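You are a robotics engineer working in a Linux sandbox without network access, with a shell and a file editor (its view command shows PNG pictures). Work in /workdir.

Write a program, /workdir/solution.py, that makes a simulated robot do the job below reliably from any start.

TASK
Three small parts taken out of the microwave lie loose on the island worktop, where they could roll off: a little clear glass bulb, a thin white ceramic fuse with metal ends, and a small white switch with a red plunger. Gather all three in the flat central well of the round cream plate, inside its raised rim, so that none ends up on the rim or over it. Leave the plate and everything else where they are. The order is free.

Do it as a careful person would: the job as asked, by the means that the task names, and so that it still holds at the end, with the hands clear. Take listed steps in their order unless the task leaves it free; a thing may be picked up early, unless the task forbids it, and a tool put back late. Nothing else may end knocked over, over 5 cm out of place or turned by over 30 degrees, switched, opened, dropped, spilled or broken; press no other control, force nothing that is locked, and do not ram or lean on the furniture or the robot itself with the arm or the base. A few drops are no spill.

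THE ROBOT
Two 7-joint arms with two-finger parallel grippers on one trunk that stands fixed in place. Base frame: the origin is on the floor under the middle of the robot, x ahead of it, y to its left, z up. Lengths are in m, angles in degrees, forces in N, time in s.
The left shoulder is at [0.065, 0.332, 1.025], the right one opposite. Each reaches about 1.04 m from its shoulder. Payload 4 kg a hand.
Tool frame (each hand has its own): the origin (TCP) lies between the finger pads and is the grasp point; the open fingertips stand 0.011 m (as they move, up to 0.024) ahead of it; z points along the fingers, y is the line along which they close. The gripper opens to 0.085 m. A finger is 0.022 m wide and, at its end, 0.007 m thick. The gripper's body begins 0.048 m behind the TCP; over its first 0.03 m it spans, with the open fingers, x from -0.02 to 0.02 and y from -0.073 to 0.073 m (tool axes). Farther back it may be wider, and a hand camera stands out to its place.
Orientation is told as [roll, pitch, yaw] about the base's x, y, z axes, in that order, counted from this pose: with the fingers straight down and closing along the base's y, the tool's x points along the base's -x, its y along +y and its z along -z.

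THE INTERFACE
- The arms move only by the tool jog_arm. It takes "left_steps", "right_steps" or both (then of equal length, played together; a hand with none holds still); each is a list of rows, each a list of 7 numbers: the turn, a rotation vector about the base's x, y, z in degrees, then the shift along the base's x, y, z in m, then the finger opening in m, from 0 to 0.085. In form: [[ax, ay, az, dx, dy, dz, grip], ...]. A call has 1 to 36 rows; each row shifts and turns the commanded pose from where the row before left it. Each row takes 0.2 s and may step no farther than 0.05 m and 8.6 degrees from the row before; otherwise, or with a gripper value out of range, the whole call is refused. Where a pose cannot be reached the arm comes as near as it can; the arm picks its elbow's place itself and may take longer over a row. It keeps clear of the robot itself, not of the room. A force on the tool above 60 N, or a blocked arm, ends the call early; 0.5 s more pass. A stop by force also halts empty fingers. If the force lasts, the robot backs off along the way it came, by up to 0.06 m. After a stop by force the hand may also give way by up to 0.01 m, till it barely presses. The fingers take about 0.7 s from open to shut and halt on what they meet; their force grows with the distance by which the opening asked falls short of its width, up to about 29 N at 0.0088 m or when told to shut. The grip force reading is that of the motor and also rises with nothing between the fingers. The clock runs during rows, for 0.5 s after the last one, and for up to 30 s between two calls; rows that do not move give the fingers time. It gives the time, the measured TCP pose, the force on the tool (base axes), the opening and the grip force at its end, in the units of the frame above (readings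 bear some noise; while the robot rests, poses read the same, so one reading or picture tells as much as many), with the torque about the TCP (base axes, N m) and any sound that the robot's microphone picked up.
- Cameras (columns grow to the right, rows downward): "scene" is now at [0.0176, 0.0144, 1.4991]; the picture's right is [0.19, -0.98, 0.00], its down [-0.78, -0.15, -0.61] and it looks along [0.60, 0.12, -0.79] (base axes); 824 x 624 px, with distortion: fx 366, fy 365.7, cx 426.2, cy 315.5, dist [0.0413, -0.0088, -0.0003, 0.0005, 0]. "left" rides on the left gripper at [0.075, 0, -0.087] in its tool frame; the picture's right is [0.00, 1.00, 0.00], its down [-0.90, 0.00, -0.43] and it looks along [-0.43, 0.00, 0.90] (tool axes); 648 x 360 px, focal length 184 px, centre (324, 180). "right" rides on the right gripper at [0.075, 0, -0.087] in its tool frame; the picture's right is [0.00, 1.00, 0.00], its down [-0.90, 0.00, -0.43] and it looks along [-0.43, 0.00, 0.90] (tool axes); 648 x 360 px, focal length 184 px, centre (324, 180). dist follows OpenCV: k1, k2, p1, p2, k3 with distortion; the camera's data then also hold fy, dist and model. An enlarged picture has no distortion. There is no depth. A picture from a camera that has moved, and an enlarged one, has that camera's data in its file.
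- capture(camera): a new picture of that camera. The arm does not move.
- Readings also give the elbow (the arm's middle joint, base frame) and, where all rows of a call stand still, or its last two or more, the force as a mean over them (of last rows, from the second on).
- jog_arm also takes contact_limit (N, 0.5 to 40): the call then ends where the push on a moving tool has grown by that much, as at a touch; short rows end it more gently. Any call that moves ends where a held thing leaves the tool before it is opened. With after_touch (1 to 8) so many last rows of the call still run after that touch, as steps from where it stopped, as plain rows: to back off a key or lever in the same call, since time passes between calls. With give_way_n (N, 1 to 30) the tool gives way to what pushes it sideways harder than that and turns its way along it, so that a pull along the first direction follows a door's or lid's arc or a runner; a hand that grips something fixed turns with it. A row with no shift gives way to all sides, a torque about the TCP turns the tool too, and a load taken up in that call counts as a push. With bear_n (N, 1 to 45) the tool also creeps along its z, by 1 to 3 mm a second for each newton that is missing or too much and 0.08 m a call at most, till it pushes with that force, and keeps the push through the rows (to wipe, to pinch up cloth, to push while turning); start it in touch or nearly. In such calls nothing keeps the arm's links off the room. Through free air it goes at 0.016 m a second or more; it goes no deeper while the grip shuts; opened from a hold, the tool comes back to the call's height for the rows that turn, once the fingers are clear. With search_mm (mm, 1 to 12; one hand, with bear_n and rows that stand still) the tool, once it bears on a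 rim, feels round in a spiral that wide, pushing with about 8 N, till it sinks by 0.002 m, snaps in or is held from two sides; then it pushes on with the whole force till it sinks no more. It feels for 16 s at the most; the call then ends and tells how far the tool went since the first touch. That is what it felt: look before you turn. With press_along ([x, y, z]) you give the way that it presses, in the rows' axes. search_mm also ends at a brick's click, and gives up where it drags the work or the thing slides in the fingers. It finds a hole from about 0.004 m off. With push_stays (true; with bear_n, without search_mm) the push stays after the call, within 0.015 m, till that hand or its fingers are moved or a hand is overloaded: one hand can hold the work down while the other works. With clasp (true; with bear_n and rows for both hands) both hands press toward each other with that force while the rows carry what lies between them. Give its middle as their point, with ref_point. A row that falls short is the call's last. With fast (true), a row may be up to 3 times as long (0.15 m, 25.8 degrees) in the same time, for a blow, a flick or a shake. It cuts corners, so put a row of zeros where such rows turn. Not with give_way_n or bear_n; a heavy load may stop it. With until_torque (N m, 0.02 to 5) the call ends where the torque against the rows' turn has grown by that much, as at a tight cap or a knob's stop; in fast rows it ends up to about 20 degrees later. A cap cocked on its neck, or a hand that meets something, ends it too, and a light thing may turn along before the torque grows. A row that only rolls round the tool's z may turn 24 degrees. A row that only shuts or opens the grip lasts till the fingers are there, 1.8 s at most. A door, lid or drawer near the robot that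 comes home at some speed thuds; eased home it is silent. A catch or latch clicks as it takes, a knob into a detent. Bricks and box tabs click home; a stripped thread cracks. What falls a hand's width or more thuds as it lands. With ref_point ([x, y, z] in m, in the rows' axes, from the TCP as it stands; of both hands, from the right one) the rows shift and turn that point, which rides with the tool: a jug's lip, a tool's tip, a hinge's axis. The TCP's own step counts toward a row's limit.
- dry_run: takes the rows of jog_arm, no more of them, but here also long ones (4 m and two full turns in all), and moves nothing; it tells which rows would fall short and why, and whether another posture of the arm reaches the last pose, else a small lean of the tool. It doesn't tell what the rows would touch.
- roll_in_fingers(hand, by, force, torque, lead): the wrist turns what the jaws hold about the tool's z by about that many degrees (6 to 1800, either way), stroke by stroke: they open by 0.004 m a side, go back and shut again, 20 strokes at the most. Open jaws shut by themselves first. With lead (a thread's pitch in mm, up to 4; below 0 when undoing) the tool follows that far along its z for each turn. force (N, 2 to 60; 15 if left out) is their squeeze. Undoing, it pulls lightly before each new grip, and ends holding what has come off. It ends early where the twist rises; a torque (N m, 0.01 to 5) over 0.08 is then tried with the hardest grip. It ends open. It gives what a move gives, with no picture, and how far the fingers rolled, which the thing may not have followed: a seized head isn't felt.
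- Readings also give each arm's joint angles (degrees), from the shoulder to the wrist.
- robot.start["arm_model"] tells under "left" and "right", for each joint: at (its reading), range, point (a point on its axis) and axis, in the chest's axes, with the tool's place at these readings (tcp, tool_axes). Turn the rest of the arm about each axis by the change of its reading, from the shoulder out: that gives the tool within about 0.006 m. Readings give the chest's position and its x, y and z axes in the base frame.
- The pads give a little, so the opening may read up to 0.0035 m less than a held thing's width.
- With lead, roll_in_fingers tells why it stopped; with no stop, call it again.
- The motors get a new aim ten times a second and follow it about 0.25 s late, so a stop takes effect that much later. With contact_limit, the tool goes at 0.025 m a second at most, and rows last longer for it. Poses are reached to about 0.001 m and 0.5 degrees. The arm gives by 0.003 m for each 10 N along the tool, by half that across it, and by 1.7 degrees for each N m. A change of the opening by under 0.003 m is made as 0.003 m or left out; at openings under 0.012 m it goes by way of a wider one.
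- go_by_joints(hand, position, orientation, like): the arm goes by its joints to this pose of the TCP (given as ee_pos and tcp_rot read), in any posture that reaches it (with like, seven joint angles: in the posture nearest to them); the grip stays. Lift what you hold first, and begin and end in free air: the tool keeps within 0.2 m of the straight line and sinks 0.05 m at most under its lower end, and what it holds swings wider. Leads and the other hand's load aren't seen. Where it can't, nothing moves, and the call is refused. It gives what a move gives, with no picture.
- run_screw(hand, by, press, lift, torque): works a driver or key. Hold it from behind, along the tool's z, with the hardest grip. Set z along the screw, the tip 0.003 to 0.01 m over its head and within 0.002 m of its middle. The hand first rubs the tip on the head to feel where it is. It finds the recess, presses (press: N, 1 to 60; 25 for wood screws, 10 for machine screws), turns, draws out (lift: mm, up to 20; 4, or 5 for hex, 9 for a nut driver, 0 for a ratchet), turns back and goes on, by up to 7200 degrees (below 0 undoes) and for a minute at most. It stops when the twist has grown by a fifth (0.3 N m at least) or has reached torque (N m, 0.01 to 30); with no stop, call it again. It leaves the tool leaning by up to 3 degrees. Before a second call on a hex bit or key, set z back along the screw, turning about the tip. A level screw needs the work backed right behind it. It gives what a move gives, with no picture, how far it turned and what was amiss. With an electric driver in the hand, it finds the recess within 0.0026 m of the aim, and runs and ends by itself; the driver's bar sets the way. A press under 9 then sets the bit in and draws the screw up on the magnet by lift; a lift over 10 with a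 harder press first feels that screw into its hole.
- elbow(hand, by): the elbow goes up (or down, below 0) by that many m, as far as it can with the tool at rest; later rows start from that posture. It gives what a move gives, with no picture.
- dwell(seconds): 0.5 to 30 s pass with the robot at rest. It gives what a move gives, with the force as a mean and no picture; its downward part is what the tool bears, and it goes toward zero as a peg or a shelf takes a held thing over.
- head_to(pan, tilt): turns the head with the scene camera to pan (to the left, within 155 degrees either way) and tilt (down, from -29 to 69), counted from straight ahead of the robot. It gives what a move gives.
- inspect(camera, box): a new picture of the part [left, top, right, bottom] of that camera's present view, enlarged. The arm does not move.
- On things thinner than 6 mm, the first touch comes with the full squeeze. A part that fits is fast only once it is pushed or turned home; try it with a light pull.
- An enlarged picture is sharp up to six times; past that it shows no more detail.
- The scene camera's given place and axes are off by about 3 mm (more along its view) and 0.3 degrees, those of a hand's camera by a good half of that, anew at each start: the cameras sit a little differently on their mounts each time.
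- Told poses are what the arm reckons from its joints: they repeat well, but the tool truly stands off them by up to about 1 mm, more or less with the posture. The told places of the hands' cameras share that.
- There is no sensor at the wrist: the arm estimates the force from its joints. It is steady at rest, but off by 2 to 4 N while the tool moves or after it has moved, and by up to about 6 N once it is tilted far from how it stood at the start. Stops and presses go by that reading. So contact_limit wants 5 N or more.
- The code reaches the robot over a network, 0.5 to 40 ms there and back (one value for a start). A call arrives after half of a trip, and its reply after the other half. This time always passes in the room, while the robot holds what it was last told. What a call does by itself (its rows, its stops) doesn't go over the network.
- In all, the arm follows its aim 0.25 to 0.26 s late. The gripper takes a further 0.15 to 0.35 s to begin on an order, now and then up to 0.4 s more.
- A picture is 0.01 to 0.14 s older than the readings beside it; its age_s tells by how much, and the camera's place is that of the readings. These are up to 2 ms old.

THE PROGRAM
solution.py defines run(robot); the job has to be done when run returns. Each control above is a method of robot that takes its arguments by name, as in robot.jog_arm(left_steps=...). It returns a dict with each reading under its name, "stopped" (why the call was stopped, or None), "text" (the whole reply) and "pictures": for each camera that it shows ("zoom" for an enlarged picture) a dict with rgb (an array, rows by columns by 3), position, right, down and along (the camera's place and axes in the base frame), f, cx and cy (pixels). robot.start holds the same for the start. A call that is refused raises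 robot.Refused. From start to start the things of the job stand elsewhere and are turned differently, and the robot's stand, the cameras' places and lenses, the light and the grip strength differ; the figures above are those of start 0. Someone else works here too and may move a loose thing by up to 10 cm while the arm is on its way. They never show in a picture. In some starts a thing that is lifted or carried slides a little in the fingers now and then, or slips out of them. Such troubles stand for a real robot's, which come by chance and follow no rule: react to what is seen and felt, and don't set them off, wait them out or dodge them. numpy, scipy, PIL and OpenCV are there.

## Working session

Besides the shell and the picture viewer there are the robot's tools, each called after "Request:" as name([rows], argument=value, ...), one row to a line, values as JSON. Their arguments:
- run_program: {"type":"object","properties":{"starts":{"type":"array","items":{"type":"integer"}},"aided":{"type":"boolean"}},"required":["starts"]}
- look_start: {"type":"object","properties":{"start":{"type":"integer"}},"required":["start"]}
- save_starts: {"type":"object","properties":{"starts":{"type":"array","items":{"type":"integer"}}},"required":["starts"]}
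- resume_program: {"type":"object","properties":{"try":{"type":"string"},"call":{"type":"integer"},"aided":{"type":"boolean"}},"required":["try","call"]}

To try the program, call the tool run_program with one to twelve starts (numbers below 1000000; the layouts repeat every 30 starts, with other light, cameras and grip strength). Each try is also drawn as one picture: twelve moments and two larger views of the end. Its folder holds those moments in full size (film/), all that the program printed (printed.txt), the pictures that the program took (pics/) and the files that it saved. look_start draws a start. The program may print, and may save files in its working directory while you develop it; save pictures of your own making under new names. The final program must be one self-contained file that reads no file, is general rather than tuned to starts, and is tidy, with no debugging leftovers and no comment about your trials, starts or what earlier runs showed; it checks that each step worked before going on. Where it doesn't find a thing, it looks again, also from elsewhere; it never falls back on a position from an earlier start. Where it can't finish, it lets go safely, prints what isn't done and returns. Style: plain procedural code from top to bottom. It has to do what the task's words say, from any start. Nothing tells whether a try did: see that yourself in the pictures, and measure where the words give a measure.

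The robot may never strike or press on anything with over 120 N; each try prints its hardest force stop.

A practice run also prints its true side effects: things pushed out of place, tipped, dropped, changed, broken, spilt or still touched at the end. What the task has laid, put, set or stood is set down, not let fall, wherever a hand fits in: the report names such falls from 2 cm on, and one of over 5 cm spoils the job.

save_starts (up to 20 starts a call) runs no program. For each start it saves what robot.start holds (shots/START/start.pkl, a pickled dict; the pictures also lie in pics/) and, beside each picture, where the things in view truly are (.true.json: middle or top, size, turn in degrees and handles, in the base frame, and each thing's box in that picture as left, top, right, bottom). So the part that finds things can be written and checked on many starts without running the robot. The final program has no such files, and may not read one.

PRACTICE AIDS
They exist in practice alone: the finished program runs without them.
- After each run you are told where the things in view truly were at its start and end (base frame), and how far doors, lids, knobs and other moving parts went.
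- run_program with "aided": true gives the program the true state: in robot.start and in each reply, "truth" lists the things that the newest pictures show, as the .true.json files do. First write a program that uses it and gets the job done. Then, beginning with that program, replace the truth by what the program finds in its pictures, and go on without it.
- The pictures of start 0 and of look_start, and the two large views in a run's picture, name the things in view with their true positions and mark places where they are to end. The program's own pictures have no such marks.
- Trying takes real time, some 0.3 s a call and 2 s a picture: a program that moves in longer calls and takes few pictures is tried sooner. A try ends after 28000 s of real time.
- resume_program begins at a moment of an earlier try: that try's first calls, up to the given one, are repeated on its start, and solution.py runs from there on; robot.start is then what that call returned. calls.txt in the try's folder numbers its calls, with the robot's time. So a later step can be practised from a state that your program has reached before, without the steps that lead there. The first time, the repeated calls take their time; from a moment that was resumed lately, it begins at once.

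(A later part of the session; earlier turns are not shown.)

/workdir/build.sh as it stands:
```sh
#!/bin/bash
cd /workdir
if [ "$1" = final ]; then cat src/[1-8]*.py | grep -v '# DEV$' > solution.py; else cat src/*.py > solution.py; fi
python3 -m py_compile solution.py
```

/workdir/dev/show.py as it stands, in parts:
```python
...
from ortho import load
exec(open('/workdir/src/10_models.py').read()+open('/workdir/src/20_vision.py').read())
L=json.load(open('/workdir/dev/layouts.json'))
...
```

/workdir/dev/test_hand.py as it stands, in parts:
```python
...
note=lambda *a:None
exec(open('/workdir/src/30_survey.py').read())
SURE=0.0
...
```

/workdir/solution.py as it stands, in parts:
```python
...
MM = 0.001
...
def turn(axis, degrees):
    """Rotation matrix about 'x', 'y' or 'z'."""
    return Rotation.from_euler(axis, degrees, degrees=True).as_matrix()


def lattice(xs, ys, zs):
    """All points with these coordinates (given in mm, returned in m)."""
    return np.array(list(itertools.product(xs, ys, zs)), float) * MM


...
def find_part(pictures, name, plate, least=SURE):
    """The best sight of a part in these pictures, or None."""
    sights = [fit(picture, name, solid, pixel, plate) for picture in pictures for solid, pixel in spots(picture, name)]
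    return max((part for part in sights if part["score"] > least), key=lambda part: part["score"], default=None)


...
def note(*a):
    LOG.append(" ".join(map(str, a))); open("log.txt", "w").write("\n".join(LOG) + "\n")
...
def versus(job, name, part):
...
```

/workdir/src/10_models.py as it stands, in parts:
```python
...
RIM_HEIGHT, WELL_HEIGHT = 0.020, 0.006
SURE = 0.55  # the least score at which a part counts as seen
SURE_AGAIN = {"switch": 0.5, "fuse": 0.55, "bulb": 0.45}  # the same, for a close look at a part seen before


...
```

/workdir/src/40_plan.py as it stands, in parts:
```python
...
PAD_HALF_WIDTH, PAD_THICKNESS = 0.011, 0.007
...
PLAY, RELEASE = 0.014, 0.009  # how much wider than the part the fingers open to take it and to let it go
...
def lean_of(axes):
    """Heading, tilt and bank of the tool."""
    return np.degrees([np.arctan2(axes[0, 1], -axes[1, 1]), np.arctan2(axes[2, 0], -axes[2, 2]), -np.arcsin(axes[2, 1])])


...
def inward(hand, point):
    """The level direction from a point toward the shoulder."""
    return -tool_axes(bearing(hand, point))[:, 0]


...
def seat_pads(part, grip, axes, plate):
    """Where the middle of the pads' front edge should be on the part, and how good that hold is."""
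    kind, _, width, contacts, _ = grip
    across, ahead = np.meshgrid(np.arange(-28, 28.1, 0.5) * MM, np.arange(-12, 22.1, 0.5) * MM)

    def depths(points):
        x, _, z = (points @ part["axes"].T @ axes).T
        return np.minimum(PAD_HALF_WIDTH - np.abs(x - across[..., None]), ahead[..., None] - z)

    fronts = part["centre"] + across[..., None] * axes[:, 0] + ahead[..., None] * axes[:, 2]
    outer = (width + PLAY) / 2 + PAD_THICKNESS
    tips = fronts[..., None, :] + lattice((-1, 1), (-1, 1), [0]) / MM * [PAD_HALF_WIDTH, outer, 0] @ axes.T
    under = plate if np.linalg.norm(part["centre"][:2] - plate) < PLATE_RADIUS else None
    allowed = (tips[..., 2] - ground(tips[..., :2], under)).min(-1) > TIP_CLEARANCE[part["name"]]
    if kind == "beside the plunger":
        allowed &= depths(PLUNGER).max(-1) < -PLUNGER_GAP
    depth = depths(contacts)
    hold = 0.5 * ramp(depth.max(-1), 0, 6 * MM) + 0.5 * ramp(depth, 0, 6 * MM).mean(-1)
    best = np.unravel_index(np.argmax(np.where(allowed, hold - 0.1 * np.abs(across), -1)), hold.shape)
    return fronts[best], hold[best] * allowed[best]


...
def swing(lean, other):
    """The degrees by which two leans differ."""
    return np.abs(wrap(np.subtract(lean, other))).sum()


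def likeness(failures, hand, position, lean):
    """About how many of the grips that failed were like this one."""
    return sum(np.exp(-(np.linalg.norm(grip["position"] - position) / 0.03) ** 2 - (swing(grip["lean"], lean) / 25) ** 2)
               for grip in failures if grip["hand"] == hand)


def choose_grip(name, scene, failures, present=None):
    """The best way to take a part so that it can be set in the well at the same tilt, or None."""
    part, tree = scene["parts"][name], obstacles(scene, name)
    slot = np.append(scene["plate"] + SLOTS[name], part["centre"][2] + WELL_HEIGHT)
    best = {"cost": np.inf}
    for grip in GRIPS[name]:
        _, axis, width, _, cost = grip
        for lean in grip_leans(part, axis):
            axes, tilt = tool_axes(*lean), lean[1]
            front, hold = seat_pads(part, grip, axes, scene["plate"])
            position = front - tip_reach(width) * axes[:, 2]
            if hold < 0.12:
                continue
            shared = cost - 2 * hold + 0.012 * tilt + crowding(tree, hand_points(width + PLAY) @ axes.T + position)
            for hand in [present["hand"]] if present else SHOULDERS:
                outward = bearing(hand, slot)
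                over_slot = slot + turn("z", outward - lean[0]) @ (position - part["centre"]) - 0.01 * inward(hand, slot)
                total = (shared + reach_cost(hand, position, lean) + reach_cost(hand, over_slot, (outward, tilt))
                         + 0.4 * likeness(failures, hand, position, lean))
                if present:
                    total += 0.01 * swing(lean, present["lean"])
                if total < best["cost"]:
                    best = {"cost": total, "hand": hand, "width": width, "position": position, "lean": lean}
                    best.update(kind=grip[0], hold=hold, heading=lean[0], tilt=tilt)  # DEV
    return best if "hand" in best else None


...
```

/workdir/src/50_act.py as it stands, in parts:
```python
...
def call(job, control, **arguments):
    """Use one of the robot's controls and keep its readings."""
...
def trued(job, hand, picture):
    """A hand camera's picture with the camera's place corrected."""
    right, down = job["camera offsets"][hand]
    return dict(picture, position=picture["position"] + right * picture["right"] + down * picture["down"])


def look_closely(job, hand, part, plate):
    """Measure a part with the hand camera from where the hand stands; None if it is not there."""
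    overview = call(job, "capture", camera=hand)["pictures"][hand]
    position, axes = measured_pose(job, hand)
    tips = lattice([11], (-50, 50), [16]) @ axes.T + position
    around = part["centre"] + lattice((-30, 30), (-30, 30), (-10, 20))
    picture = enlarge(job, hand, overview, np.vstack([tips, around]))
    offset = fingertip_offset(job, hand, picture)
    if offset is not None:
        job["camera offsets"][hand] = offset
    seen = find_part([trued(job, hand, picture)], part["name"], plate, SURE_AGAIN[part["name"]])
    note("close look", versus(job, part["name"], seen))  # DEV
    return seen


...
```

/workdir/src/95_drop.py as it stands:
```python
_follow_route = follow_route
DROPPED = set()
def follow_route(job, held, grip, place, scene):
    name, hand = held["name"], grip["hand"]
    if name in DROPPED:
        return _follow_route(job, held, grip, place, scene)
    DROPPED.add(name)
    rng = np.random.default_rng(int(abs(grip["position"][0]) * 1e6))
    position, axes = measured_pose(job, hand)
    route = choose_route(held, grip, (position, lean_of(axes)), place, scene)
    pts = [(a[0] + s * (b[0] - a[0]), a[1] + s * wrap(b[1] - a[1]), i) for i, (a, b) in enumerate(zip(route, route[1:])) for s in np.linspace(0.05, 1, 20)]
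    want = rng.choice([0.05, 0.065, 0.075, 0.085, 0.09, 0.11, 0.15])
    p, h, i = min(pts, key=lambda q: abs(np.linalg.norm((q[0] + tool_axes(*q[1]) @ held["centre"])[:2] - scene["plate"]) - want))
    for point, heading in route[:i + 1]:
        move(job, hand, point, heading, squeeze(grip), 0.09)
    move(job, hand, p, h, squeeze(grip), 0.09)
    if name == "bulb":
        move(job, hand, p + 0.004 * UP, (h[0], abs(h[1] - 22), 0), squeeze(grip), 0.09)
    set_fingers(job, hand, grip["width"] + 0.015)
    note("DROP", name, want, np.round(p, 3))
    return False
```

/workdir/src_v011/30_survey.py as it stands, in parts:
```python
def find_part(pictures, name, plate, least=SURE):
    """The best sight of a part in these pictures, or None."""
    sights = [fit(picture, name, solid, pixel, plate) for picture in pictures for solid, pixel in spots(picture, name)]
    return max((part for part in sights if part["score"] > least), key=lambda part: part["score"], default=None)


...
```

View /tmp/switch.png

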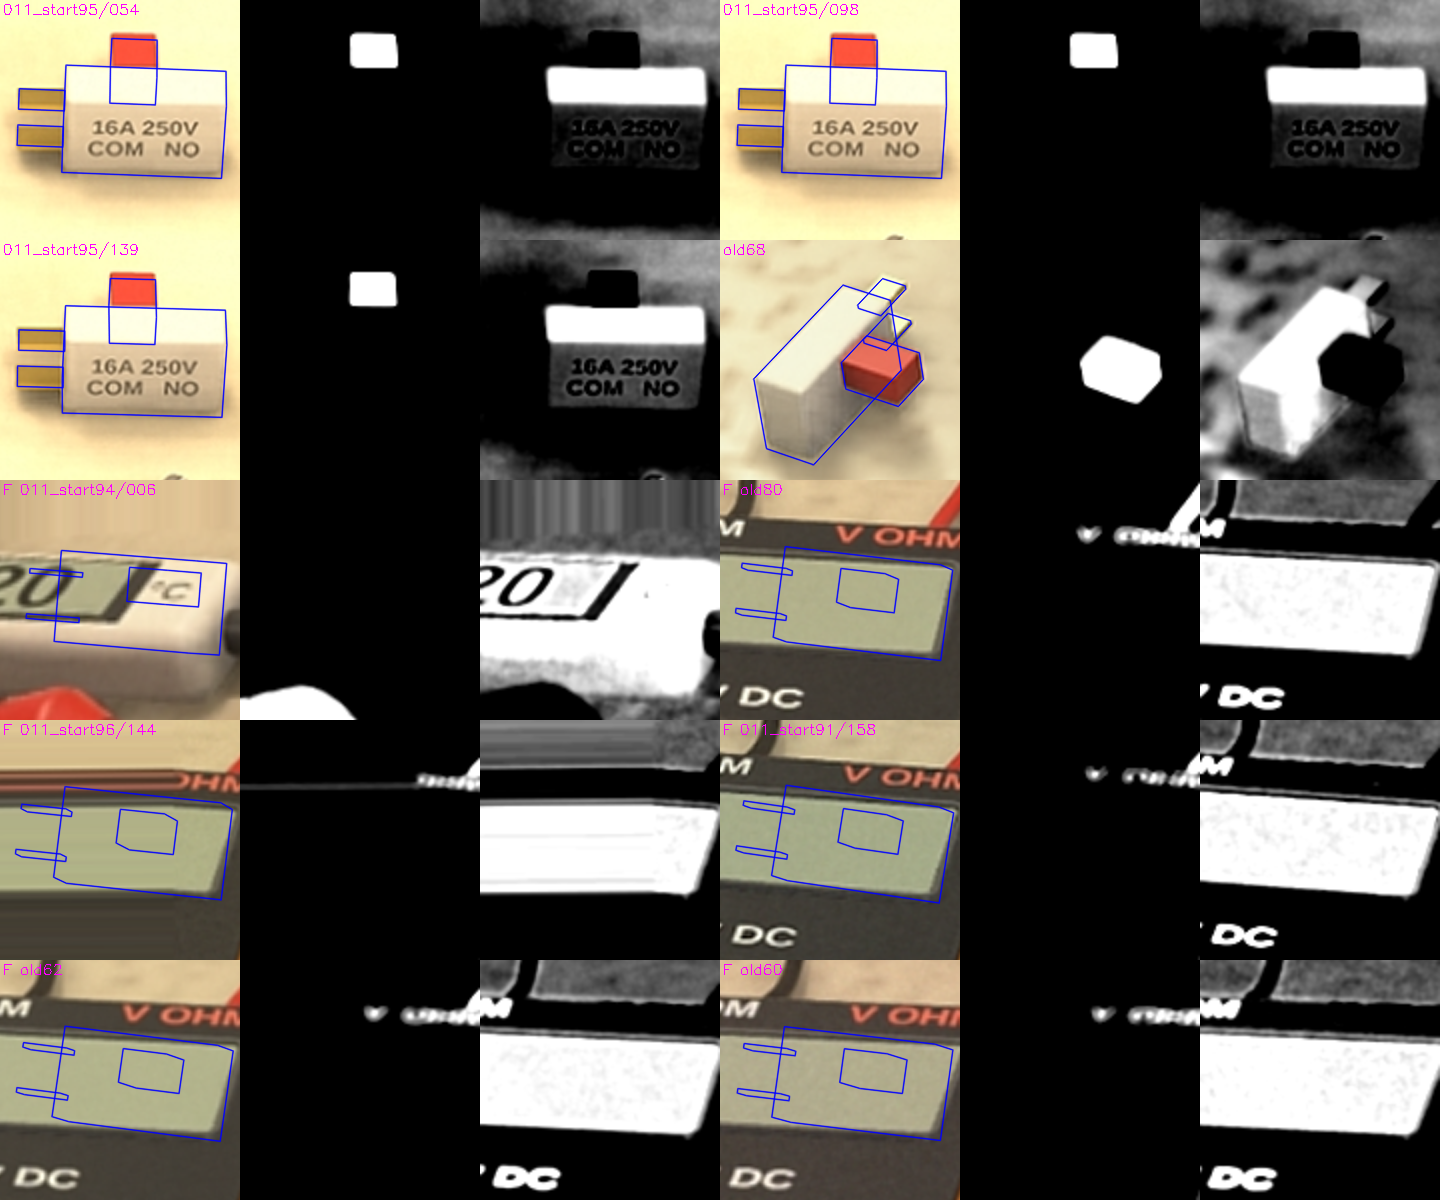

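```bash
cd /workdir && grep -h -B2 -A3 "^     \(fuse\|bulb\|switch\) NOT" runs/012_start123/log.txt runs/013_start139/log.txt | cut -c1-170 | head -24
```

```text
plate score 0.83, other 0.36
survey scene plate [ 0.611 -0.021] ERR [-7. -4.] tilt None 
     switch NOT SEEN (true {'name': 'white door switch', 'centre': [0.617, 0.037, 0.931], 'size': [0.036, 0.01, 0.016], 'yaw': -137.0, 'tilt': 23, 'foot_top_z': [0.921, 0
     fuse [0.5454 0.2446 0.9181] yaw 29 rest 0 score 0.66 ba0.97 me0.80 ou0.65 pa0.81 wh0.66 ERR [-7.6 -7.4  0.1] tilt 0 dyaw 0 
     bulb [ 0.9017 -0.0622  0.941 ] yaw 6 rest 0 score 0.75 ba0.99 br0.84 ou0.60 wi0.96 ERR [-10.3  -4.2   0. ] tilt 0
survey scene plate [ 0.611 -0.021] ERR [-7. -4.] tilt None 
     switch NOT SEEN (true {'name': 'white door switch', 'centre': [0.617, 0.037, 0.931], 'size': [0.036, 0.01, 0.016], 'yaw': -137.0, 'tilt': 23, 'foot_top_z': [0.921, 0
     fuse [0.5454 0.2446 0.9181] yaw 29 rest 0 score 0.66 ba0.97 me0.80 ou0.65 pa0.81 wh0.66 ERR [-7.6 -7.4  0.1] tilt 0 dyaw 0 
     bulb [ 0.9017 -0.0622  0.941 ] yaw 6 rest 0 score 0.75 ba0.99 br0.84 ou0.60 wi0.96 ERR [-10.3  -4.2   0. ] tilt 0
  move left [0.5   0.275 1.17 ] 0 40 err [ 0.1  0.1 -0.5] J [-18.  -9. -25. 104.   2.  45.  -8.] F [-0.7, 1.0, -0.3] w 0.0852 0.1 t 128.1 None []
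survey left plate [ 0.611 -0.021] ERR [-7. -4.] tilt None 
     switch NOT SEEN (true {'name': 'white door switch', 'centre': [0.617, 0.037, 0.931], 'size': [0.036, 0.01, 0.016], 'yaw': -137.0, 'tilt': 23, 'foot_top_z': [0.921, 0
     fuse [0.5454 0.2446 0.9181] yaw 29 rest 0 score 0.66 ba0.97 me0.80 ou0.65 pa0.81 wh0.66 ERR [-7.6 -7.4  0.1] tilt 0 dyaw 0 
     bulb [ 0.9017 -0.0622  0.941 ] yaw 6 rest 0 score 0.75 ba0.99 br0.84 ou0.60 wi0.96 ERR [-10.3  -4.2   0. ] tilt 0
  move right [ 0.5   -0.175  1.17 ] 0 40 err [-0.3  0.3  0. ] J [-10.  -3. -40.  99.  23.  50. -40.] F [0.1, -1.3, -0.5] w 0.0852 0.1 t 151.2 None []
--
survey scene plate [0.742 0.013] ERR [9. 0.] tilt None 
     switch [0.7667 0.035  0.929 ] yaw 302 rest 0 score 0.72 ba0.87 br0.81 ou0.66 re0.89 wh0.76 ERR [ 9.7 -0.   0. ] tilt 0 dyaw 1 
     fuse NOT SEEN (true {'name': 'ceramic fuse', 'centre': [0.709, 0.037, 0.924], 'size': [0.032, 0.006, 0.006], 'yaw': -168.0, 'tilt': 126, 'foot_top_z': [0.92, 0.929]}
     bulb [0.717  0.0238 0.9318] yaw 10 rest 1 score 0.68 ba0.73 br0.92 ou0.55 wi0.93 ERR [ 9.  -1.2 -0.2] tilt 91
survey scene plate [0.742 0.013] ERR [9. 0.] tilt None 
     switch [0.7667 0.035  0.929 ] yaw 302 rest 0 score 0.72 ba0.87 br0.81 ou0.66 re0.89 wh0.76 ERR [ 9.7 -0.   0. ] tilt 0 dyaw 1 
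```

```bash
cd /workdir && mv src/95_drop.py dev/95_drop.py.off && python3 - <<'EOF'
def edit(p,pairs):
    s=open(p).read()
    for a,b in pairs:
        assert s.count(a)==1,(a,s.count(a))
        s=s.replace(a,b)
    open(p,'w').write(s)
edit('src/10_models.py',[('''SURE = 0.55  # the least score at which a part counts as seen
SURE_AGAIN = {"switch": 0.5, "fuse": 0.55, "bulb": 0.45}  # the same, for a close look at a part seen before
''','''
# The least score at which a part counts as seen: in a search, and in a close look where it is expected.
SURE = {"switch": 0.5, "fuse": 0.55, "bulb": 0.55}
SURE_AGAIN = {"switch": 0.5, "fuse": 0.55, "bulb": 0.45}
''')])
edit('src/30_survey.py',[('part["score"] > least)','part["score"] > least[name])')])
edit('src/50_act.py',[('SURE_AGAIN[part["name"]])','SURE_AGAIN)')])
EOF
./build.sh final && awk 'length>120{print FILENAME": "FNR": "length}' solution.py; wc -l solution.py; grep -n "note(\|peek(\|versus\|DEV\|open(" solution.py; sed -n '/^# -* moving/,$p' solution.py | sed -n '1,75p;150,330p'
```

```text
solution.py: 479: 121
solution.py: 567: 121
solution.py: 587: 121
1030 solution.py
# ---------------------------------------------------------------- moving

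DOWN_AXES = np.diag([-1.0, 1.0, -1.0])
LOOKING_OPENING = 0.07
MOST_GOES = 6


def call(job, control, **arguments):
    """Use one of the robot's controls and keep its readings."""
    reply = getattr(job["robot"], control)(**arguments)
    job["readings"].update(reply)
    if reply.get("stopped"):
        job["aims"].clear()  # after a stop, rows count from where the tool stands
    return reply


def measured_pose(job, hand):
    angles = Rotation.from_euler("xyz", job["readings"][hand + "_tcp_rot"], degrees=True)
    return np.array(job["readings"][hand + "_ee_pos"]), angles.as_matrix() @ DOWN_AXES


def turn_between(start, end):
    return Rotation.from_matrix(end @ start.T).as_rotvec(degrees=True)


def move(job, hand, position, lean, opening, speed=0.15, touch=None):
    """Go straight to a pose.  Tells "there", "touched" (with touch, a force in N) or "stopped"."""
    here, axes = job["aims"].pop(hand, None) or measured_pose(job, hand)
    change = wrap(lean - lean_of(axes))
    length = max(np.linalg.norm(position - here) / (0.2 * speed), np.linalg.norm(change) / 4.5, 0.5)
    if touch:
        shares = np.linspace(0, 1, int(np.ceil(length)) + 1)[1:]
    else:
        shares = (1 - np.cos(np.linspace(0, np.pi, int(np.ceil(length)) + 2)[1:])) / 2
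    rows = []
    for share, step in zip(shares, np.diff(shares, prepend=0)):
        following = tool_axes(*(lean - (1 - share) * change))
        rows.append([*turn_between(axes, following), *(step * (position - here)), opening])
        axes = following
    guard = {"contact_limit": touch} if touch else {}
    for first in range(0, len(rows), 36):
        reply = call(job, "jog_arm", **{hand + "_steps": np.array(rows[first:first + 36]).tolist()}, **guard)
        if reply["stopped"]:
            return "touched" if touch and "force on the tool" in reply["stopped"] else "stopped"
    reached, reached_axes = measured_pose(job, hand)
    lag = position - reached
    if touch and lag @ (position - here) > 2 * MM * np.linalg.norm(position - here):
        job["aims"][hand] = (position, axes)  # the arm gives before the force limit is met: ease off
        move(job, hand, reached + 0.2 * lag, lean, opening)
        return "touched"
    if np.linalg.norm(lag) > 5 * MM or np.linalg.norm(turn_between(reached_axes, axes)) > 3:
        return "stopped"
    job["aims"][hand] = (position, axes)
    return "there"


def shift(job, hand, offset, opening, speed=0.08, touch=None):
    """Move the tool by an offset without turning it."""
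    position, axes = job["aims"].get(hand) or measured_pose(job, hand)
    return move(job, hand, position + offset, lean_of(axes), opening, speed, touch)


def set_fingers(job, hand, opening):
    """Open or shut the fingers, wait for them and tell the opening that they reach."""
    reply = call(job, "jog_arm", **{hand + "_steps": [[0, 0, 0, 0, 0, 0, opening]] * 4})
    return reply[hand + "_opening"]


def park(job, hand):
    """Raise an empty hand and take it out of the head camera's view, with the elbow up."""
    side = 1 if hand == "left" else -1
    spot, lean = np.array([0.35, 0.6 * side, 1.17]), (43 * side, 0, 0)
    opening = float(np.clip(job["readings"][hand + "_opening"], 0, 0.085))
    if np.linalg.norm(measured_pose(job, hand)[0] - spot) < 0.01:
        return
def fingertip_offset(job, hand, picture):
    """How far the hand camera sits from its told place, judged by where the fingertips show."""
    position, axes = measured_pose(job, hand)
    opening = job["readings"][hand + "_opening"]
    light = log_colours(picture["rgb"], 0.8).mean(-1)
    shifts = np.stack(np.meshgrid(np.arange(-22, 22.1, 0.5), np.arange(-22, 22.1, 0.5)), -1).reshape(-1, 1, 2)
    found = []
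    for side in (-1, 1):
        pad = np.array([(x, side * (opening / 2 + y), tip_reach(opening) - z) for x in (-PAD_HALF_WIDTH, PAD_HALF_WIDTH)
                        for y in (0, PAD_THICKNESS) for z in (0, 0.03)]) @ axes.T + position
        scale = (pad[4] - picture["position"]) @ picture["along"] / picture["f"]
        points, normals = outline_points(cv2.convexHull(project(picture, pad).astype(np.float32))[:, 0])
        tip = points[:, 1] < points[:, 1].min() + 4 * MM / scale
        outside, inside = (ndimage.map_coordinates(light, (points[tip] + step * normals[tip] + shifts).T[::-1], order=1)
                           for step in (1.2, -1.2))
        contrast = np.tanh((outside - inside) / 0.8).mean(0)
        if contrast.max() < 0.25:
            return None
        found.append(shifts[contrast.argmax(), 0] * scale)
    return -np.mean(found, axis=0) if np.abs(found[0] - found[1]).max() < 2.5 * MM else None


def trued(job, hand, picture):
    """A hand camera's picture with the camera's place corrected."""
    right, down = job["camera offsets"][hand]
    return dict(picture, position=picture["position"] + right * picture["right"] + down * picture["down"])


def look_closely(job, hand, part, plate):
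    """Measure a part with the hand camera from where the hand stands; None if it is not there."""
    overview = call(job, "capture", camera=hand)["pictures"][hand]
    position, axes = measured_pose(job, hand)
    tips = lattice([11], (-50, 50), [16]) @ axes.T + position
    around = part["centre"] + lattice((-30, 30), (-30, 30), (-10, 20))
    picture = enlarge(job, hand, overview, np.vstack([tips, around]))
    offset = fingertip_offset(job, hand, picture)
    if offset is not None:
        job["camera offsets"][hand] = offset
    seen = find_part([trued(job, hand, picture)], part["name"], plate, SURE_AGAIN)
    return seen


# ---------------------------------------------------------------- handling one part

def standoff(grip, distance):
    return grip["position"] - distance * tool_axes(*grip["lean"])[:, 2]


def take_in(scene, seen):
    """Put a close measurement of a part into the scene."""
    error = (seen["centre"] - scene["parts"][seen["name"]]["centre"]) * [1, 1, 0]
    if np.linalg.norm(error) < 0.016:  # the head camera's error, which the neighbours share
        scene["plate"], scene["clutter"] = scene["plate"] + error[:2], scene["clutter"] + error
        scene["parts"] = {name: dict(part, centre=part["centre"] + error) for name, part in scene["parts"].items()}
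    scene["parts"][seen["name"]] = seen


def approach(job, name, scene):
    """Bring a hand just in front of a part, till two looks from there agree.  Gives the grip, or None."""
    grip = choose_grip(name, scene, job["failures"])
    if grip is None:
        return None
    hand = grip["hand"]
    above = standoff(grip, 0.05) + 0.07 * (UP + inward(hand, grip["position"]))
    outcome = move(job, hand, above, grip["lean"], LOOKING_OPENING)
    for look in range(5):
        if outcome == "there":
            outcome = move(job, hand, standoff(grip, 0.05), grip["lean"], LOOKING_OPENING, 0.08)
        seen = outcome == "there" and look_closely(job, hand, scene["parts"][name], scene["plate"])
        if not seen:
            break
        take_in(scene, seen)
        better = choose_grip(name, scene, job["failures"], grip)
        if better is None:
            break
        change, turned = np.linalg.norm(better["position"] - grip["position"]), swing(better["lean"], grip["lean"])
        grip = better
        if look > 0 and change < 3 * MM and turned < 4 + 2 * look:
            return grip
        if change > 0.02 or turned > 20:
            shift(job, hand, 0.04 * UP + 0.02 * inward(hand, grip["position"]), LOOKING_OPENING)
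    job["failures"].append(grip)
    return None


def holds(job, grip):
    """Whether the fingers stand as far apart as the part is wide."""
    return -0.0042 < job["readings"][grip["hand"] + "_opening"] - grip["width"] < 0.0018


def squeeze(grip):
    return max(0.0, grip["width"] - 0.007)


def undisturbed(job, part, grip, plate):
    """Whether a part still lies between the open fingers as it was measured."""
    hand = grip["hand"]
    overview = call(job, "capture", camera=hand)["pictures"][hand]
    picture = enlarge(job, hand, overview, part["centre"] + lattice((-35, 35), (-35, 35), (-10, 20)))
    view = close_up(trued(job, hand, picture), part["centre"])
    score, (x, y, yaw) = climb(lambda values: rate(view, lay(part["name"], part["rest"], *values, plate)),
                               [*part["centre"][:2], part["yaw"]], [2 * MM, 2 * MM, 4], 2)
    return score > 0.35 and np.linalg.norm([x, y] - part["centre"][:2]) < 6 * MM and abs(yaw - part["yaw"]) < 15


def take(job, part, grip, plate):
    """Close the fingers on a part.  Gives its pose in the tool frame, or None."""
    hand, lean, opening = grip["hand"], grip["lean"], grip["width"] + PLAY
    set_fingers(job, hand, opening)
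    outcome = move(job, hand, standoff(grip, 0.035), lean, opening, 0.05)
    if outcome == "there" and part["name"] == "fuse":  # so thin that the fingertips must touch the ground
        outcome = move(job, hand, grip["position"] + 3 * MM * UP, lean, opening, 0.02, touch=8)
        if outcome == "there" and shift(job, hand, -7 * MM * UP, opening, 0.004, touch=5) == "stopped":
            outcome = "stopped"
    elif outcome == "there":
        outcome = move(job, hand, grip["position"], lean, opening, 0.02, touch=8)
    found_again = any(np.linalg.norm(grip["position"] - other["position"]) < 0.015 for other in job["failures"])
    if outcome == "there" and part["name"] == "switch" and not (found_again or undisturbed(job, part, grip, plate)):
        outcome = "stopped"  # the fingers might press its plunger
    if outcome == "there":
        set_fingers(job, hand, squeeze(grip))
        if holds(job, grip):
            position, axes = measured_pose(job, hand)
            position[2] = grip["position"][2]
            return dict(part, centre=(part["centre"] - position) @ axes, axes=axes.T @ part["axes"])
    job["failures"].append(grip)
    let_go(job, grip)
    return None


def let_go(job, grip):
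    """Open the fingers a little and draw them back along their length."""
    hand, opening = grip["hand"], grip["width"] + RELEASE
    opening = max(opening, min(job["readings"][hand + "_opening"], 0.085))
    set_fingers(job, hand, opening)
    _, axes = measured_pose(job, hand)
    shift(job, hand, 1.5 * MM * UP, opening, 0.02)
    shift(job, hand, -0.055 * axes[:, 2], opening, 0.05)


def follow_route(job, held, grip, place, scene):
    """Carry the held part low to just above a place.  Tells whether it got there, still held."""
    hand = grip["hand"]
    position, axes = measured_pose(job, hand)
    route = choose_route(held, grip, (position, lean_of(axes)), place, scene)
    return all(move(job, hand, *pose, squeeze(grip), 0.09) == "there" and holds(job, grip) for pose in route)


def carry(job, held, grip, scene):
    """Carry the held part over the well, measured again from there.  Gives its place, or None."""
    hand = grip["hand"]
    for _ in range(4):
        place = choose_place(held, grip, scene)
        if place is None or not follow_route(job, held, grip, place, scene):
            return None
        picture = trued(job, hand, call(job, "capture", camera=hand)["pictures"][hand])
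        plate = find_plate([picture], scene["plate"] - 0.24, scene["plate"] + 0.24)
        if plate is None:
            return None
        error = np.append(plate - scene["plate"], 0)
        for name, part in scene["parts"].items():
            if room_in_well(part, scene["plate"]) > 0:
                scene["parts"][name] = dict(part, centre=part["centre"] + error)
        scene["plate"] = plate
        if np.linalg.norm(error) < 0.016:
            return place[0] + error, place[1]
    return None


def lower(job, grip, position, lean):
    """Lower the held part at a place until it rests on something."""
    hand, lowest = grip["hand"], position[2]
    move(job, hand, np.append(position[:2], measured_pose(job, hand)[0][2]), lean, squeeze(grip), 0.05)
    for speed, z in ((0.02, lowest + 6 * MM), (0.004, lowest - 4 * MM), (0.004, lowest - 4 * MM)):
        height = measured_pose(job, hand)[0][2]
        if height > z:
            outcome = shift(job, hand, (z - height) * UP, squeeze(grip), speed, touch=5)
            if outcome == "stopped" or outcome == "touched" and measured_pose(job, hand)[0][2] < lowest + 1.5 * MM:
                return
```

```bash
cd /workdir && python3 - <<'EOF'
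def edit(p,pairs):
    s=open(p).read()
    for a,b in pairs:
        assert s.count(a)==1,(a,s.count(a))
        s=s.replace(a,b)
    open(p,'w').write(s)
edit('src/50_act.py',[
('''    """Open or shut the fingers, wait for them and tell the opening that they reach."""
    reply = call(job, "jog_arm", **{hand + "_steps": [[0, 0, 0, 0, 0, 0, opening]] * 4})
''','''    """Open or shut the fingers and wait for them."""
    call(job, "jog_arm", **{hand + "_steps": [[0, 0, 0, 0, 0, 0, opening]] * 4})
    reply = job["readings"]  # DEV
'''),
('''    return reply[hand + "_opening"]
''',''),
('''    seen = find_part([trued(job, hand, picture)], part["name"], plate, SURE_AGAIN)
    note("close look", versus(job, part["name"], seen))  # DEV
    return seen
''','''    return find_part([trued(job, hand, picture)], part["name"], plate, SURE_AGAIN)
'''),
('''        if not seen:
            break
''','''        note("close look", versus(job, name, seen or None))  # DEV
        if not seen:
            break
'''),
('''    hand, opening = grip["hand"], grip["width"] + RELEASE
    opening = max(opening, min(job["readings"][hand + "_opening"], 0.085))
''','''    hand = grip["hand"]
    opening = min(max(grip["width"] + RELEASE, job["readings"][hand + "_opening"] + 4 * MM), 0.085)
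'''),
('''            position[2] = grip["position"][2]
''','''            position[2] = grip["position"][2]  # the height at which the part rests, as planned
'''),
])
edit('src/40_plan.py',[
('''    return np.degrees([np.arctan2(axes[0, 1], -axes[1, 1]), np.arctan2(axes[2, 0], -axes[2, 2]), -np.arcsin(axes[2, 1])])
''','''    heading, tilt = np.arctan2(axes[0, 1], -axes[1, 1]), np.arctan2(axes[2, 0], -axes[2, 2])
    return np.degrees([heading, tilt, -np.arcsin(axes[2, 1])])
'''),
('''    return sum(np.exp(-(np.linalg.norm(grip["position"] - position) / 0.03) ** 2 - (swing(grip["lean"], lean) / 25) ** 2)
               for grip in failures if grip["hand"] == hand)
''','''    return sum(np.exp(-(np.linalg.norm(grip["position"] - position) / 0.03) ** 2
                      - (swing(grip["lean"], lean) / 25) ** 2) for grip in failures if grip["hand"] == hand)
'''),
('''                over_slot = slot + turn("z", outward - lean[0]) @ (position - part["centre"]) - 0.01 * inward(hand, slot)
''','''                offset = turn("z", outward - lean[0]) @ (position - part["centre"])
                over_slot = slot + offset - 0.01 * inward(hand, slot)
'''),
('''    tips = fronts[..., None, :] + lattice((-1, 1), (-1, 1), [0]) / MM * [PAD_HALF_WIDTH, outer, 0] @ axes.T
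''','''    corners = np.array(list(itertools.product((-PAD_HALF_WIDTH, PAD_HALF_WIDTH), (-outer, outer), [0])))
    tips = fronts[..., None, :] + corners @ axes.T
''')])
EOF
./build.sh && ./build.sh final && awk 'length>120{print FILENAME": "FNR": "length}' solution.py; tail -c 600 solution.py | cat -A | tail -4; md5sum solution.py
```

```text
    else:$
        print("All three parts are in the well of the plate.")$
$
$
a07d9f5c177e9149b53909d318b831a0  solution.py
```

Request:
run_program(starts=[1000,1001,1002,1003,1004,1005,1006,1007,1008,1009,1010,1011])

```text
start 1000: the program ran to its end; ended at 229 s after 115 calls; force stops 0; side effects: none; picture: runs/014_start1000/film.png
truly, at the start (base frame, m): oven bulb middle [0.61, -0.178, 0.941], turned 32.0 degrees; side plate top [0.628, -0.002, 0.921], turned -91.0 degrees; ceramic fuse middle [0.574, 0.354, 0.918], turned 31.0 degrees; white door switch middle [0.755, 0.427, 0.923], turned -110.0 degrees; beach towel middle [0.693, -0.798, 0.878], its own corners [[0.508, -0.213, 0.871], [0.509, -1.14, 0.552], [0.847, -1.306, 0.836], [1.165, -0.453, 0.918]], 70% lying open
truly, at the end (base frame, m): oven bulb middle [0.628, -0.03, 0.947], turned 62.0 degrees; side plate top [0.628, -0.002, 0.921], turned -91.0 degrees; ceramic fuse middle [0.598, 0.006, 0.924], turned -75.0 degrees; white door switch middle [0.642, 0.013, 0.929], turned -120.0 degrees; microwave door middle [0.42, -1.03, 1.075], turned to 6.0 degrees (shut 0.0, open 100.0)
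truly, parts that move: microwave door turns from 0 (shut) to 100 (open) degrees: 6 at the start, 6 to 6 on the way, 6 at the end; white door switch plunger slides from 0 (shut) to 10 (open) mm: -0 at the start, -0 to -0 on the way, -0 at the end; multimeter dial turns from -60 (shut) to 60 (open) degrees: -60 at the start, -60 to -60 on the way, -60 at the end; centre left drawer slides from 0 (shut) to 420 (open) mm: 0 at the start, 0 to 0 on the way, 0 at the end; outer right drawer slides from 0 (shut) to 420 (open) mm: 0 at the start, 0 to 0 on the way, 0 at the end; centre right drawer slides from 0 (shut) to 420 (open) mm: 0 at the start, 0 to 0 on the way, 0 at the end
All three parts are in the well of the plate.

start 1001: the program ran to its end; ended at 231 s after 115 calls; force stops 0; side effects: none; picture: runs/014_start1001/film.png
truly, at the start (base frame, m): oven bulb middle [0.695, -0.235, 0.941], turned -3.0 degrees; side plate top [0.712, -0.095, 0.921], turned 3.0 degrees; ceramic fuse middle [0.791, 0.215, 0.918], turned -18.0 degrees; white door switch middle [0.624, 0.162, 0.923], turned 63.0 degrees; white door switch plunger middle [0.632, 0.155, 0.926], slid to -0.0 (shut 0.0, open 0.01)
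truly, at the end (base frame, m): oven bulb middle [0.707, -0.125, 0.947], turned 47.0 degrees; side plate top [0.712, -0.095, 0.921], turned 3.0 degrees; ceramic fuse middle [0.688, -0.084, 0.924], turned -33.0 degrees; white door switch middle [0.731, -0.084, 0.929], turned 57.0 degrees
truly, parts that move: white door switch plunger slides from 0 (shut) to 10 (open) mm: -0 at the start, -0 to -0 on the way, -0 at the end; centre left drawer slides from 0 (shut) to 420 (open) mm: 0 at the start, 0 to 0 on the way, 0 at the end; multimeter dial turns from -60 (shut) to 60 (open) degrees: -60 at the start, -60 to -60 on the way, -60 at the end; centre right drawer slides from 0 (shut) to 420 (open) mm: 0 at the start, 0 to 0 on the way, 0 at the end
All three parts are in the well of the plate.

start 1002: the program ran to its end; ended at 238 s after 118 calls; force stops 0; side effects: none; picture: runs/014_start1002/film.png
truly, at the start (base frame, m): oven bulb middle [0.586, -0.137, 0.941], turned 128.0 degrees; side plate top [0.681, 0.071, 0.921], turned 49.0 degrees; ceramic fuse middle [0.672, 0.285, 0.918], turned -28.0 degrees; white door switch middle [0.908, 0.131, 0.923], turned 153.0 degrees; side plate middle [0.681, 0.071, 0.925], turned 49.0 degrees
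truly, at the end (base frame, m): oven bulb middle [0.682, 0.044, 0.947], turned 120.0 degrees; side plate top [0.681, 0.071, 0.921], turned 49.0 degrees; ceramic fuse middle [0.658, 0.084, 0.924], turned -8.0 degrees; white door switch middle [0.7, 0.089, 0.929], turned 156.0 degrees
truly, parts that move: multimeter dial turns from -60 (shut) to 60 (open) degrees: -60 at the start, -60 to -60 on the way, -60 at the end; centre left drawer slides from 0 (shut) to 420 (open) mm: 0 at the start, 0 to 0 on the way, 0 at the end; white door switch plunger slides from 0 (shut) to 10 (open) mm: -0 at the start, -0 to -0 on the way, -0 at the end; centre right drawer slides from 0 (shut) to 420 (open) mm: 0 at the start, 0 to 0 on the way, 0 at the end; outer right drawer slides from 0 (shut) to 420 (open) mm: 0 at the start, 0 to 0 on the way, 0 at the end
All three parts are in the well of the plate.

start 1003: the program ran to its end; ended at 225 s after 114 calls; force stops 0; side effects: none; picture: runs/014_start1003/film.png
truly, at the start (base frame, m): oven bulb middle [0.933, -0.082, 0.941], turned 27.0 degrees; side plate top [0.679, -0.105, 0.921], turned 28.0 degrees; ceramic fuse middle [0.638, 0.065, 0.918], turned 178.0 degrees; white door switch middle [0.63, 0.112, 0.923], turned 73.0 degrees; side plate middle [0.679, -0.105, 0.925], turned 28.0 degrees
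truly, at the end (base frame, m): oven bulb middle [0.681, -0.134, 0.947], turned 47.0 degrees; side plate top [0.679, -0.105, 0.921], turned 28.0 degrees; ceramic fuse middle [0.655, -0.092, 0.924], turned 145.0 degrees; white door switch middle [0.698, -0.093, 0.929], turned 55.0 degrees
truly, parts that move: centre left drawer slides from 0 (shut) to 420 (open) mm: 0 at the start, 0 to 0 on the way, 0 at the end; multimeter dial turns from -60 (shut) to 60 (open) degrees: -60 at the start, -60 to -60 on the way, -60 at the end; white door switch plunger slides from 0 (shut) to 10 (open) mm: -0 at the start, -0 to -0 on the way, -0 at the end; centre right drawer slides from 0 (shut) to 420 (open) mm: 0 at the start, 0 to 0 on the way, 0 at the end
All three parts are in the well of the plate.

start 1004: the program ran to its end; ended at 238 s after 116 calls; force stops 0; side effects: none; picture: runs/014_start1004/film.png
truly, at the start (base frame, m): oven bulb middle [0.626, -0.06, 0.941], turned 13.0 degrees; side plate top [0.758, 0.0, 0.921], turned 178.0 degrees; white door switch middle [0.888, 0.286, 0.923], turned 82.0 degrees
truly, at the end (base frame, m): oven bulb middle [0.757, -0.029, 0.947], turned 24.0 degrees; side plate top [0.758, 0.0, 0.921], turned 178.0 degrees; ceramic fuse middle [0.738, 0.009, 0.924], turned 155.0 degrees; white door switch middle [0.775, 0.018, 0.929], turned 95.0 degrees
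truly, parts that move: white door switch plunger slides from 0 (shut) to 10 (open) mm: -0 at the start, -0 to -0 on the way, -0 at the end; multimeter dial turns from -60 (shut) to 60 (open) degrees: -60 at the start, -60 to -60 on the way, -60 at the end; centre left drawer slides from 0 (shut) to 420 (open) mm: 0 at the start, 0 to 0 on the way, 0 at the end; outer right drawer slides from 0 (shut) to 420 (open) mm: 0 at the start, 0 to 0 on the way, 0 at the end; centre right drawer slides from 0 (shut) to 420 (open) mm: 0 at the start, 0 to 0 on the way, 0 at the end
All three parts are in the well of the plate.

start 1005: the program ran to its end; ended at 236 s after 117 calls; force stops 0; side effects: none; picture: runs/014_start1005/film.png
truly, at the start (base frame, m): oven bulb middle [0.761, -0.215, 0.941], turned 125.0 degrees; side plate top [0.725, -0.022, 0.921], turned 1.0 degrees; ceramic fuse middle [0.646, 0.136, 0.918], turned 101.0 degrees; white door switch middle [0.684, 0.309, 0.923], turned -23.0 degrees; white door switch plunger middle [0.677, 0.3, 0.926], slid to -0.0 (shut 0.0, open 0.01); side plate middle [0.725, -0.022, 0.925], turned 1.0 degrees
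truly, at the end (base frame, m): oven bulb middle [0.72, -0.051, 0.947], turned 150.0 degrees; side plate top [0.725, -0.022, 0.921], turned 1.0 degrees; ceramic fuse middle [0.701, -0.011, 0.924], turned 166.0 degrees; white door switch middle [0.744, -0.01, 0.929], turned -118.0 degrees
truly, parts that move: white door switch plunger slides from 0 (shut) to 10 (open) mm: -0 at the start, -0 to -0 on the way, -0 at the end; multimeter dial turns from -60 (shut) to 60 (open) degrees: -60 at the start, -60 to -60 on the way, -60 at the end; centre left drawer slides from 0 (shut) to 420 (open) mm: 0 at the start, 0 to 0 on the way, 0 at the end; outer right drawer slides from 0 (shut) to 420 (open) mm: 0 at the start, 0 to 0 on the way, 0 at the end; centre right drawer slides from 0 (shut) to 420 (open) mm: 0 at the start, 0 to 0 on the way, 0 at the end
All three parts are in the well of the plate.

start 1006: the program ran to its end; ended at 275 s after 131 calls; force stops 0; side effects: none; picture: runs/014_start1006/film.png
truly, at the start (base frame, m): oven bulb middle [0.848, -0.063, 0.941], turned 70.0 degrees; side plate top [0.648, 0.005, 0.921], turned 13.0 degrees; ceramic fuse middle [0.686, 0.386, 0.918], turned -75.0 degrees; white door switch middle [0.609, 0.371, 0.923], turned 122.0 degrees; side plate middle [0.648, 0.005, 0.925], turned 13.0 degrees
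truly, at the end (base frame, m): oven bulb middle [0.651, -0.025, 0.947], turned 100.0 degrees; side plate top [0.648, 0.005, 0.921], turned 13.0 degrees; ceramic fuse middle [0.617, 0.017, 0.924], turned -90.0 degrees; white door switch middle [0.661, 0.023, 0.929], turned 61.0 degrees
truly, parts that move: white door switch plunger slides from 0 (shut) to 10 (open) mm: -0 at the start, -0 to -0 on the way, -0 at the end; multimeter dial turns from -60 (shut) to 60 (open) degrees: -60 at the start, -60 to -60 on the way, -60 at the end; centre left drawer slides from 0 (shut) to 420 (open) mm: 0 at the start, 0 to 0 on the way, 0 at the end; outer right drawer slides from 0 (shut) to 420 (open) mm: 0 at the start, 0 to 0 on the way, 0 at the end; centre right drawer slides from 0 (shut) to 420 (open) mm: 0 at the start, 0 to 0 on the way, 0 at the end
All three parts are in the well of the plate.

start 1007: the program ran to its end; ended at 237 s after 117 calls; force stops 0; side effects: none; picture: runs/014_start1007/film.png
truly, at the start (base frame, m): oven bulb middle [0.621, -0.031, 0.941], turned 88.0 degrees; side plate top [0.748, -0.081, 0.921], turned 92.0 degrees; ceramic fuse middle [0.646, 0.192, 0.918], turned 97.0 degrees; white door switch middle [0.833, 0.297, 0.923], turned -10.0 degrees; side plate middle [0.748, -0.081, 0.925], turned 92.0 degrees
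truly, at the end (base frame, m): oven bulb middle [0.76, -0.11, 0.947], turned 154.0 degrees; side plate top [0.748, -0.081, 0.921], turned 92.0 degrees; ceramic fuse middle [0.717, -0.083, 0.924], turned 134.0 degrees; white door switch middle [0.765, -0.065, 0.929], turned -29.0 degrees
truly, parts that move: white door switch plunger slides from 0 (shut) to 10 (open) mm: -0 at the start, -0 to -0 on the way, -0 at the end; multimeter dial turns from -60 (shut) to 60 (open) degrees: -60 at the start, -60 to -60 on the way, -60 at the end; centre left drawer slides from 0 (shut) to 420 (open) mm: 0 at the start, 0 to 0 on the way, 0 at the end; centre right drawer slides from 0 (shut) to 420 (open) mm: 0 at the start, 0 to 0 on the way, 0 at the end
All three parts are in the well of the plate.

start 1008: the program ran to its end; ended at 237 s after 117 calls; force stops 0; side effects: none; picture: runs/014_start1008/film.png
truly, at the start (base frame, m): oven bulb middle [0.877, -0.041, 0.941], turned 71.0 degrees; side plate top [0.702, 0.023, 0.921], turned 147.0 degrees; ceramic fuse middle [0.588, 0.388, 0.918], turned 74.0 degrees; white door switch middle [0.855, 0.322, 0.923], turned 7.0 degrees; side plate middle [0.702, 0.023, 0.925], turned 147.0 degrees
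truly, at the end (base frame, m): oven bulb middle [0.702, -0.004, 0.947], turned 86.0 degrees; side plate top [0.702, 0.023, 0.921], turned 147.0 degrees; ceramic fuse middle [0.669, 0.026, 0.924], turned -70.0 degrees; white door switch middle [0.719, 0.037, 0.929], turned -25.0 degrees
truly, parts that move: white door switch plunger slides from 0 (shut) to 10 (open) mm: -0 at the start, -0 to -0 on the way, -0 at the end; multimeter dial turns from -60 (shut) to 60 (open) degrees: -60 at the start, -60 to -60 on the way, -60 at the end; centre left drawer slides from 0 (shut) to 420 (open) mm: 0 at the start, 0 to 0 on the way, 0 at the end; centre right drawer slides from 0 (shut) to 420 (open) mm: 0 at the start, 0 to 0 on the way, 0 at the end; outer right drawer slides from 0 (shut) to 420 (open) mm: 0 at the start, 0 to 0 on the way, 0 at the end
All three parts are in the well of the plate.

start 1009: the program ran to its end; ended at 232 s after 117 calls; force stops 0; side effects: none; picture: runs/014_start1009/film.png
truly, at the start (base frame, m): oven bulb middle [0.698, -0.145, 0.941], turned -80.0 degrees; side plate top [0.733, 0.013, 0.921], turned 109.0 degrees; white door switch middle [0.865, 0.318, 0.923], turned -75.0 degrees
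truly, at the end (base frame, m): oven bulb middle [0.733, -0.017, 0.947], turned -53.0 degrees; side plate top [0.733, 0.013, 0.921], turned 109.0 degrees; ceramic fuse middle [0.71, 0.027, 0.924], turned 170.0 degrees; white door switch middle [0.754, 0.024, 0.929], turned -117.0 degrees
truly, parts that move: white door switch plunger slides from 0 (shut) to 10 (open) mm: -0 at the start, -0 to -0 on the way, -0 at the end; multimeter dial turns from -60 (shut) to 60 (open) degrees: -60 at the start, -60 to -60 on the way, -60 at the end; centre left drawer slides from 0 (shut) to 420 (open) mm: 0 at the start, 0 to 0 on the way, 0 at the end; centre right drawer slides from 0 (shut) to 420 (open) mm: 0 at the start, 0 to 0 on the way, 0 at the end; outer right drawer slides from 0 (shut) to 420 (open) mm: 0 at the start, 0 to 0 on the way, 0 at the end
All three parts are in the well of the plate.

start 1010: the program ran to its end; ended at 238 s after 117 calls; force stops 0; side effects: none; picture: runs/014_start1010/film.png
truly, at the start (base frame, m): oven bulb middle [0.907, -0.212, 0.941], turned 145.0 degrees; side plate top [0.661, -0.028, 0.921], turned 133.0 degrees; ceramic fuse middle [0.729, 0.156, 0.918], turned 106.0 degrees; white door switch middle [0.839, 0.299, 0.923], turned 126.0 degrees; side plate middle [0.661, -0.028, 0.925], turned 133.0 degrees
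truly, at the end (base frame, m): oven bulb middle [0.662, -0.055, 0.947], turned 172.0 degrees; side plate top [0.661, -0.028, 0.921], turned 133.0 degrees; ceramic fuse middle [0.636, -0.017, 0.924], turned 149.0 degrees; white door switch middle [0.679, -0.016, 0.929], turned 59.0 degrees
truly, parts that move: white door switch plunger slides from 0 (shut) to 10 (open) mm: -0 at the start, -0 to -0 on the way, -0 at the end; multimeter dial turns from -60 (shut) to 60 (open) degrees: -60 at the start, -60 to -60 on the way, -60 at the end; centre left drawer slides from 0 (shut) to 420 (open) mm: 0 at the start, 0 to 0 on the way, 0 at the end; outer right drawer slides from 0 (shut) to 420 (open) mm: 0 at the start, 0 to 0 on the way, 0 at the end; centre right drawer slides from 0 (shut) to 420 (open) mm: 0 at the start, 0 to 0 on the way, 0 at the end
All three parts are in the well of the plate.

start 1011: the program ran to its end; ended at 282 s after 135 calls; force stops 0; side effects: none; picture: runs/014_start1011/film.png
truly, at the start (base frame, m): oven bulb middle [0.654, -0.227, 0.941], turned 67.0 degrees; side plate top [0.741, -0.015, 0.921], turned 96.0 degrees; ceramic fuse middle [0.596, 0.343, 0.918], turned -84.0 degrees; white door switch middle [0.663, 0.132, 0.923], turned -103.0 degrees; white door switch plunger middle [0.653, 0.137, 0.926], slid to -0.0 (shut 0.0, open 0.01)
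truly, at the end (base frame, m): oven bulb middle [0.741, -0.045, 0.947], turned 107.0 degrees; side plate top [0.741, -0.015, 0.921], turned 96.0 degrees; ceramic fuse middle [0.718, 0.0, 0.924], turned -12.0 degrees; white door switch middle [0.76, -0.007, 0.929], turned -117.0 degrees
truly, parts that move: white door switch plunger slides from 0 (shut) to 10 (open) mm: -0 at the start, -0 to -0 on the way, -0 at the end; centre left drawer slides from 0 (shut) to 420 (open) mm: 0 at the start, 0 to 0 on the way, 0 at the end; multimeter dial turns from -60 (shut) to 60 (open) degrees: -60 at the start, -60 to -60 on the way, -60 at the end; outer right drawer slides from 0 (shut) to 420 (open) mm: 0 at the start, 0 to 0 on the way, 0 at the end; centre right drawer slides from 0 (shut) to 420 (open) mm: 0 at the start, 0 to 0 on the way, 0 at the end
All three parts are in the well of the plate.
```

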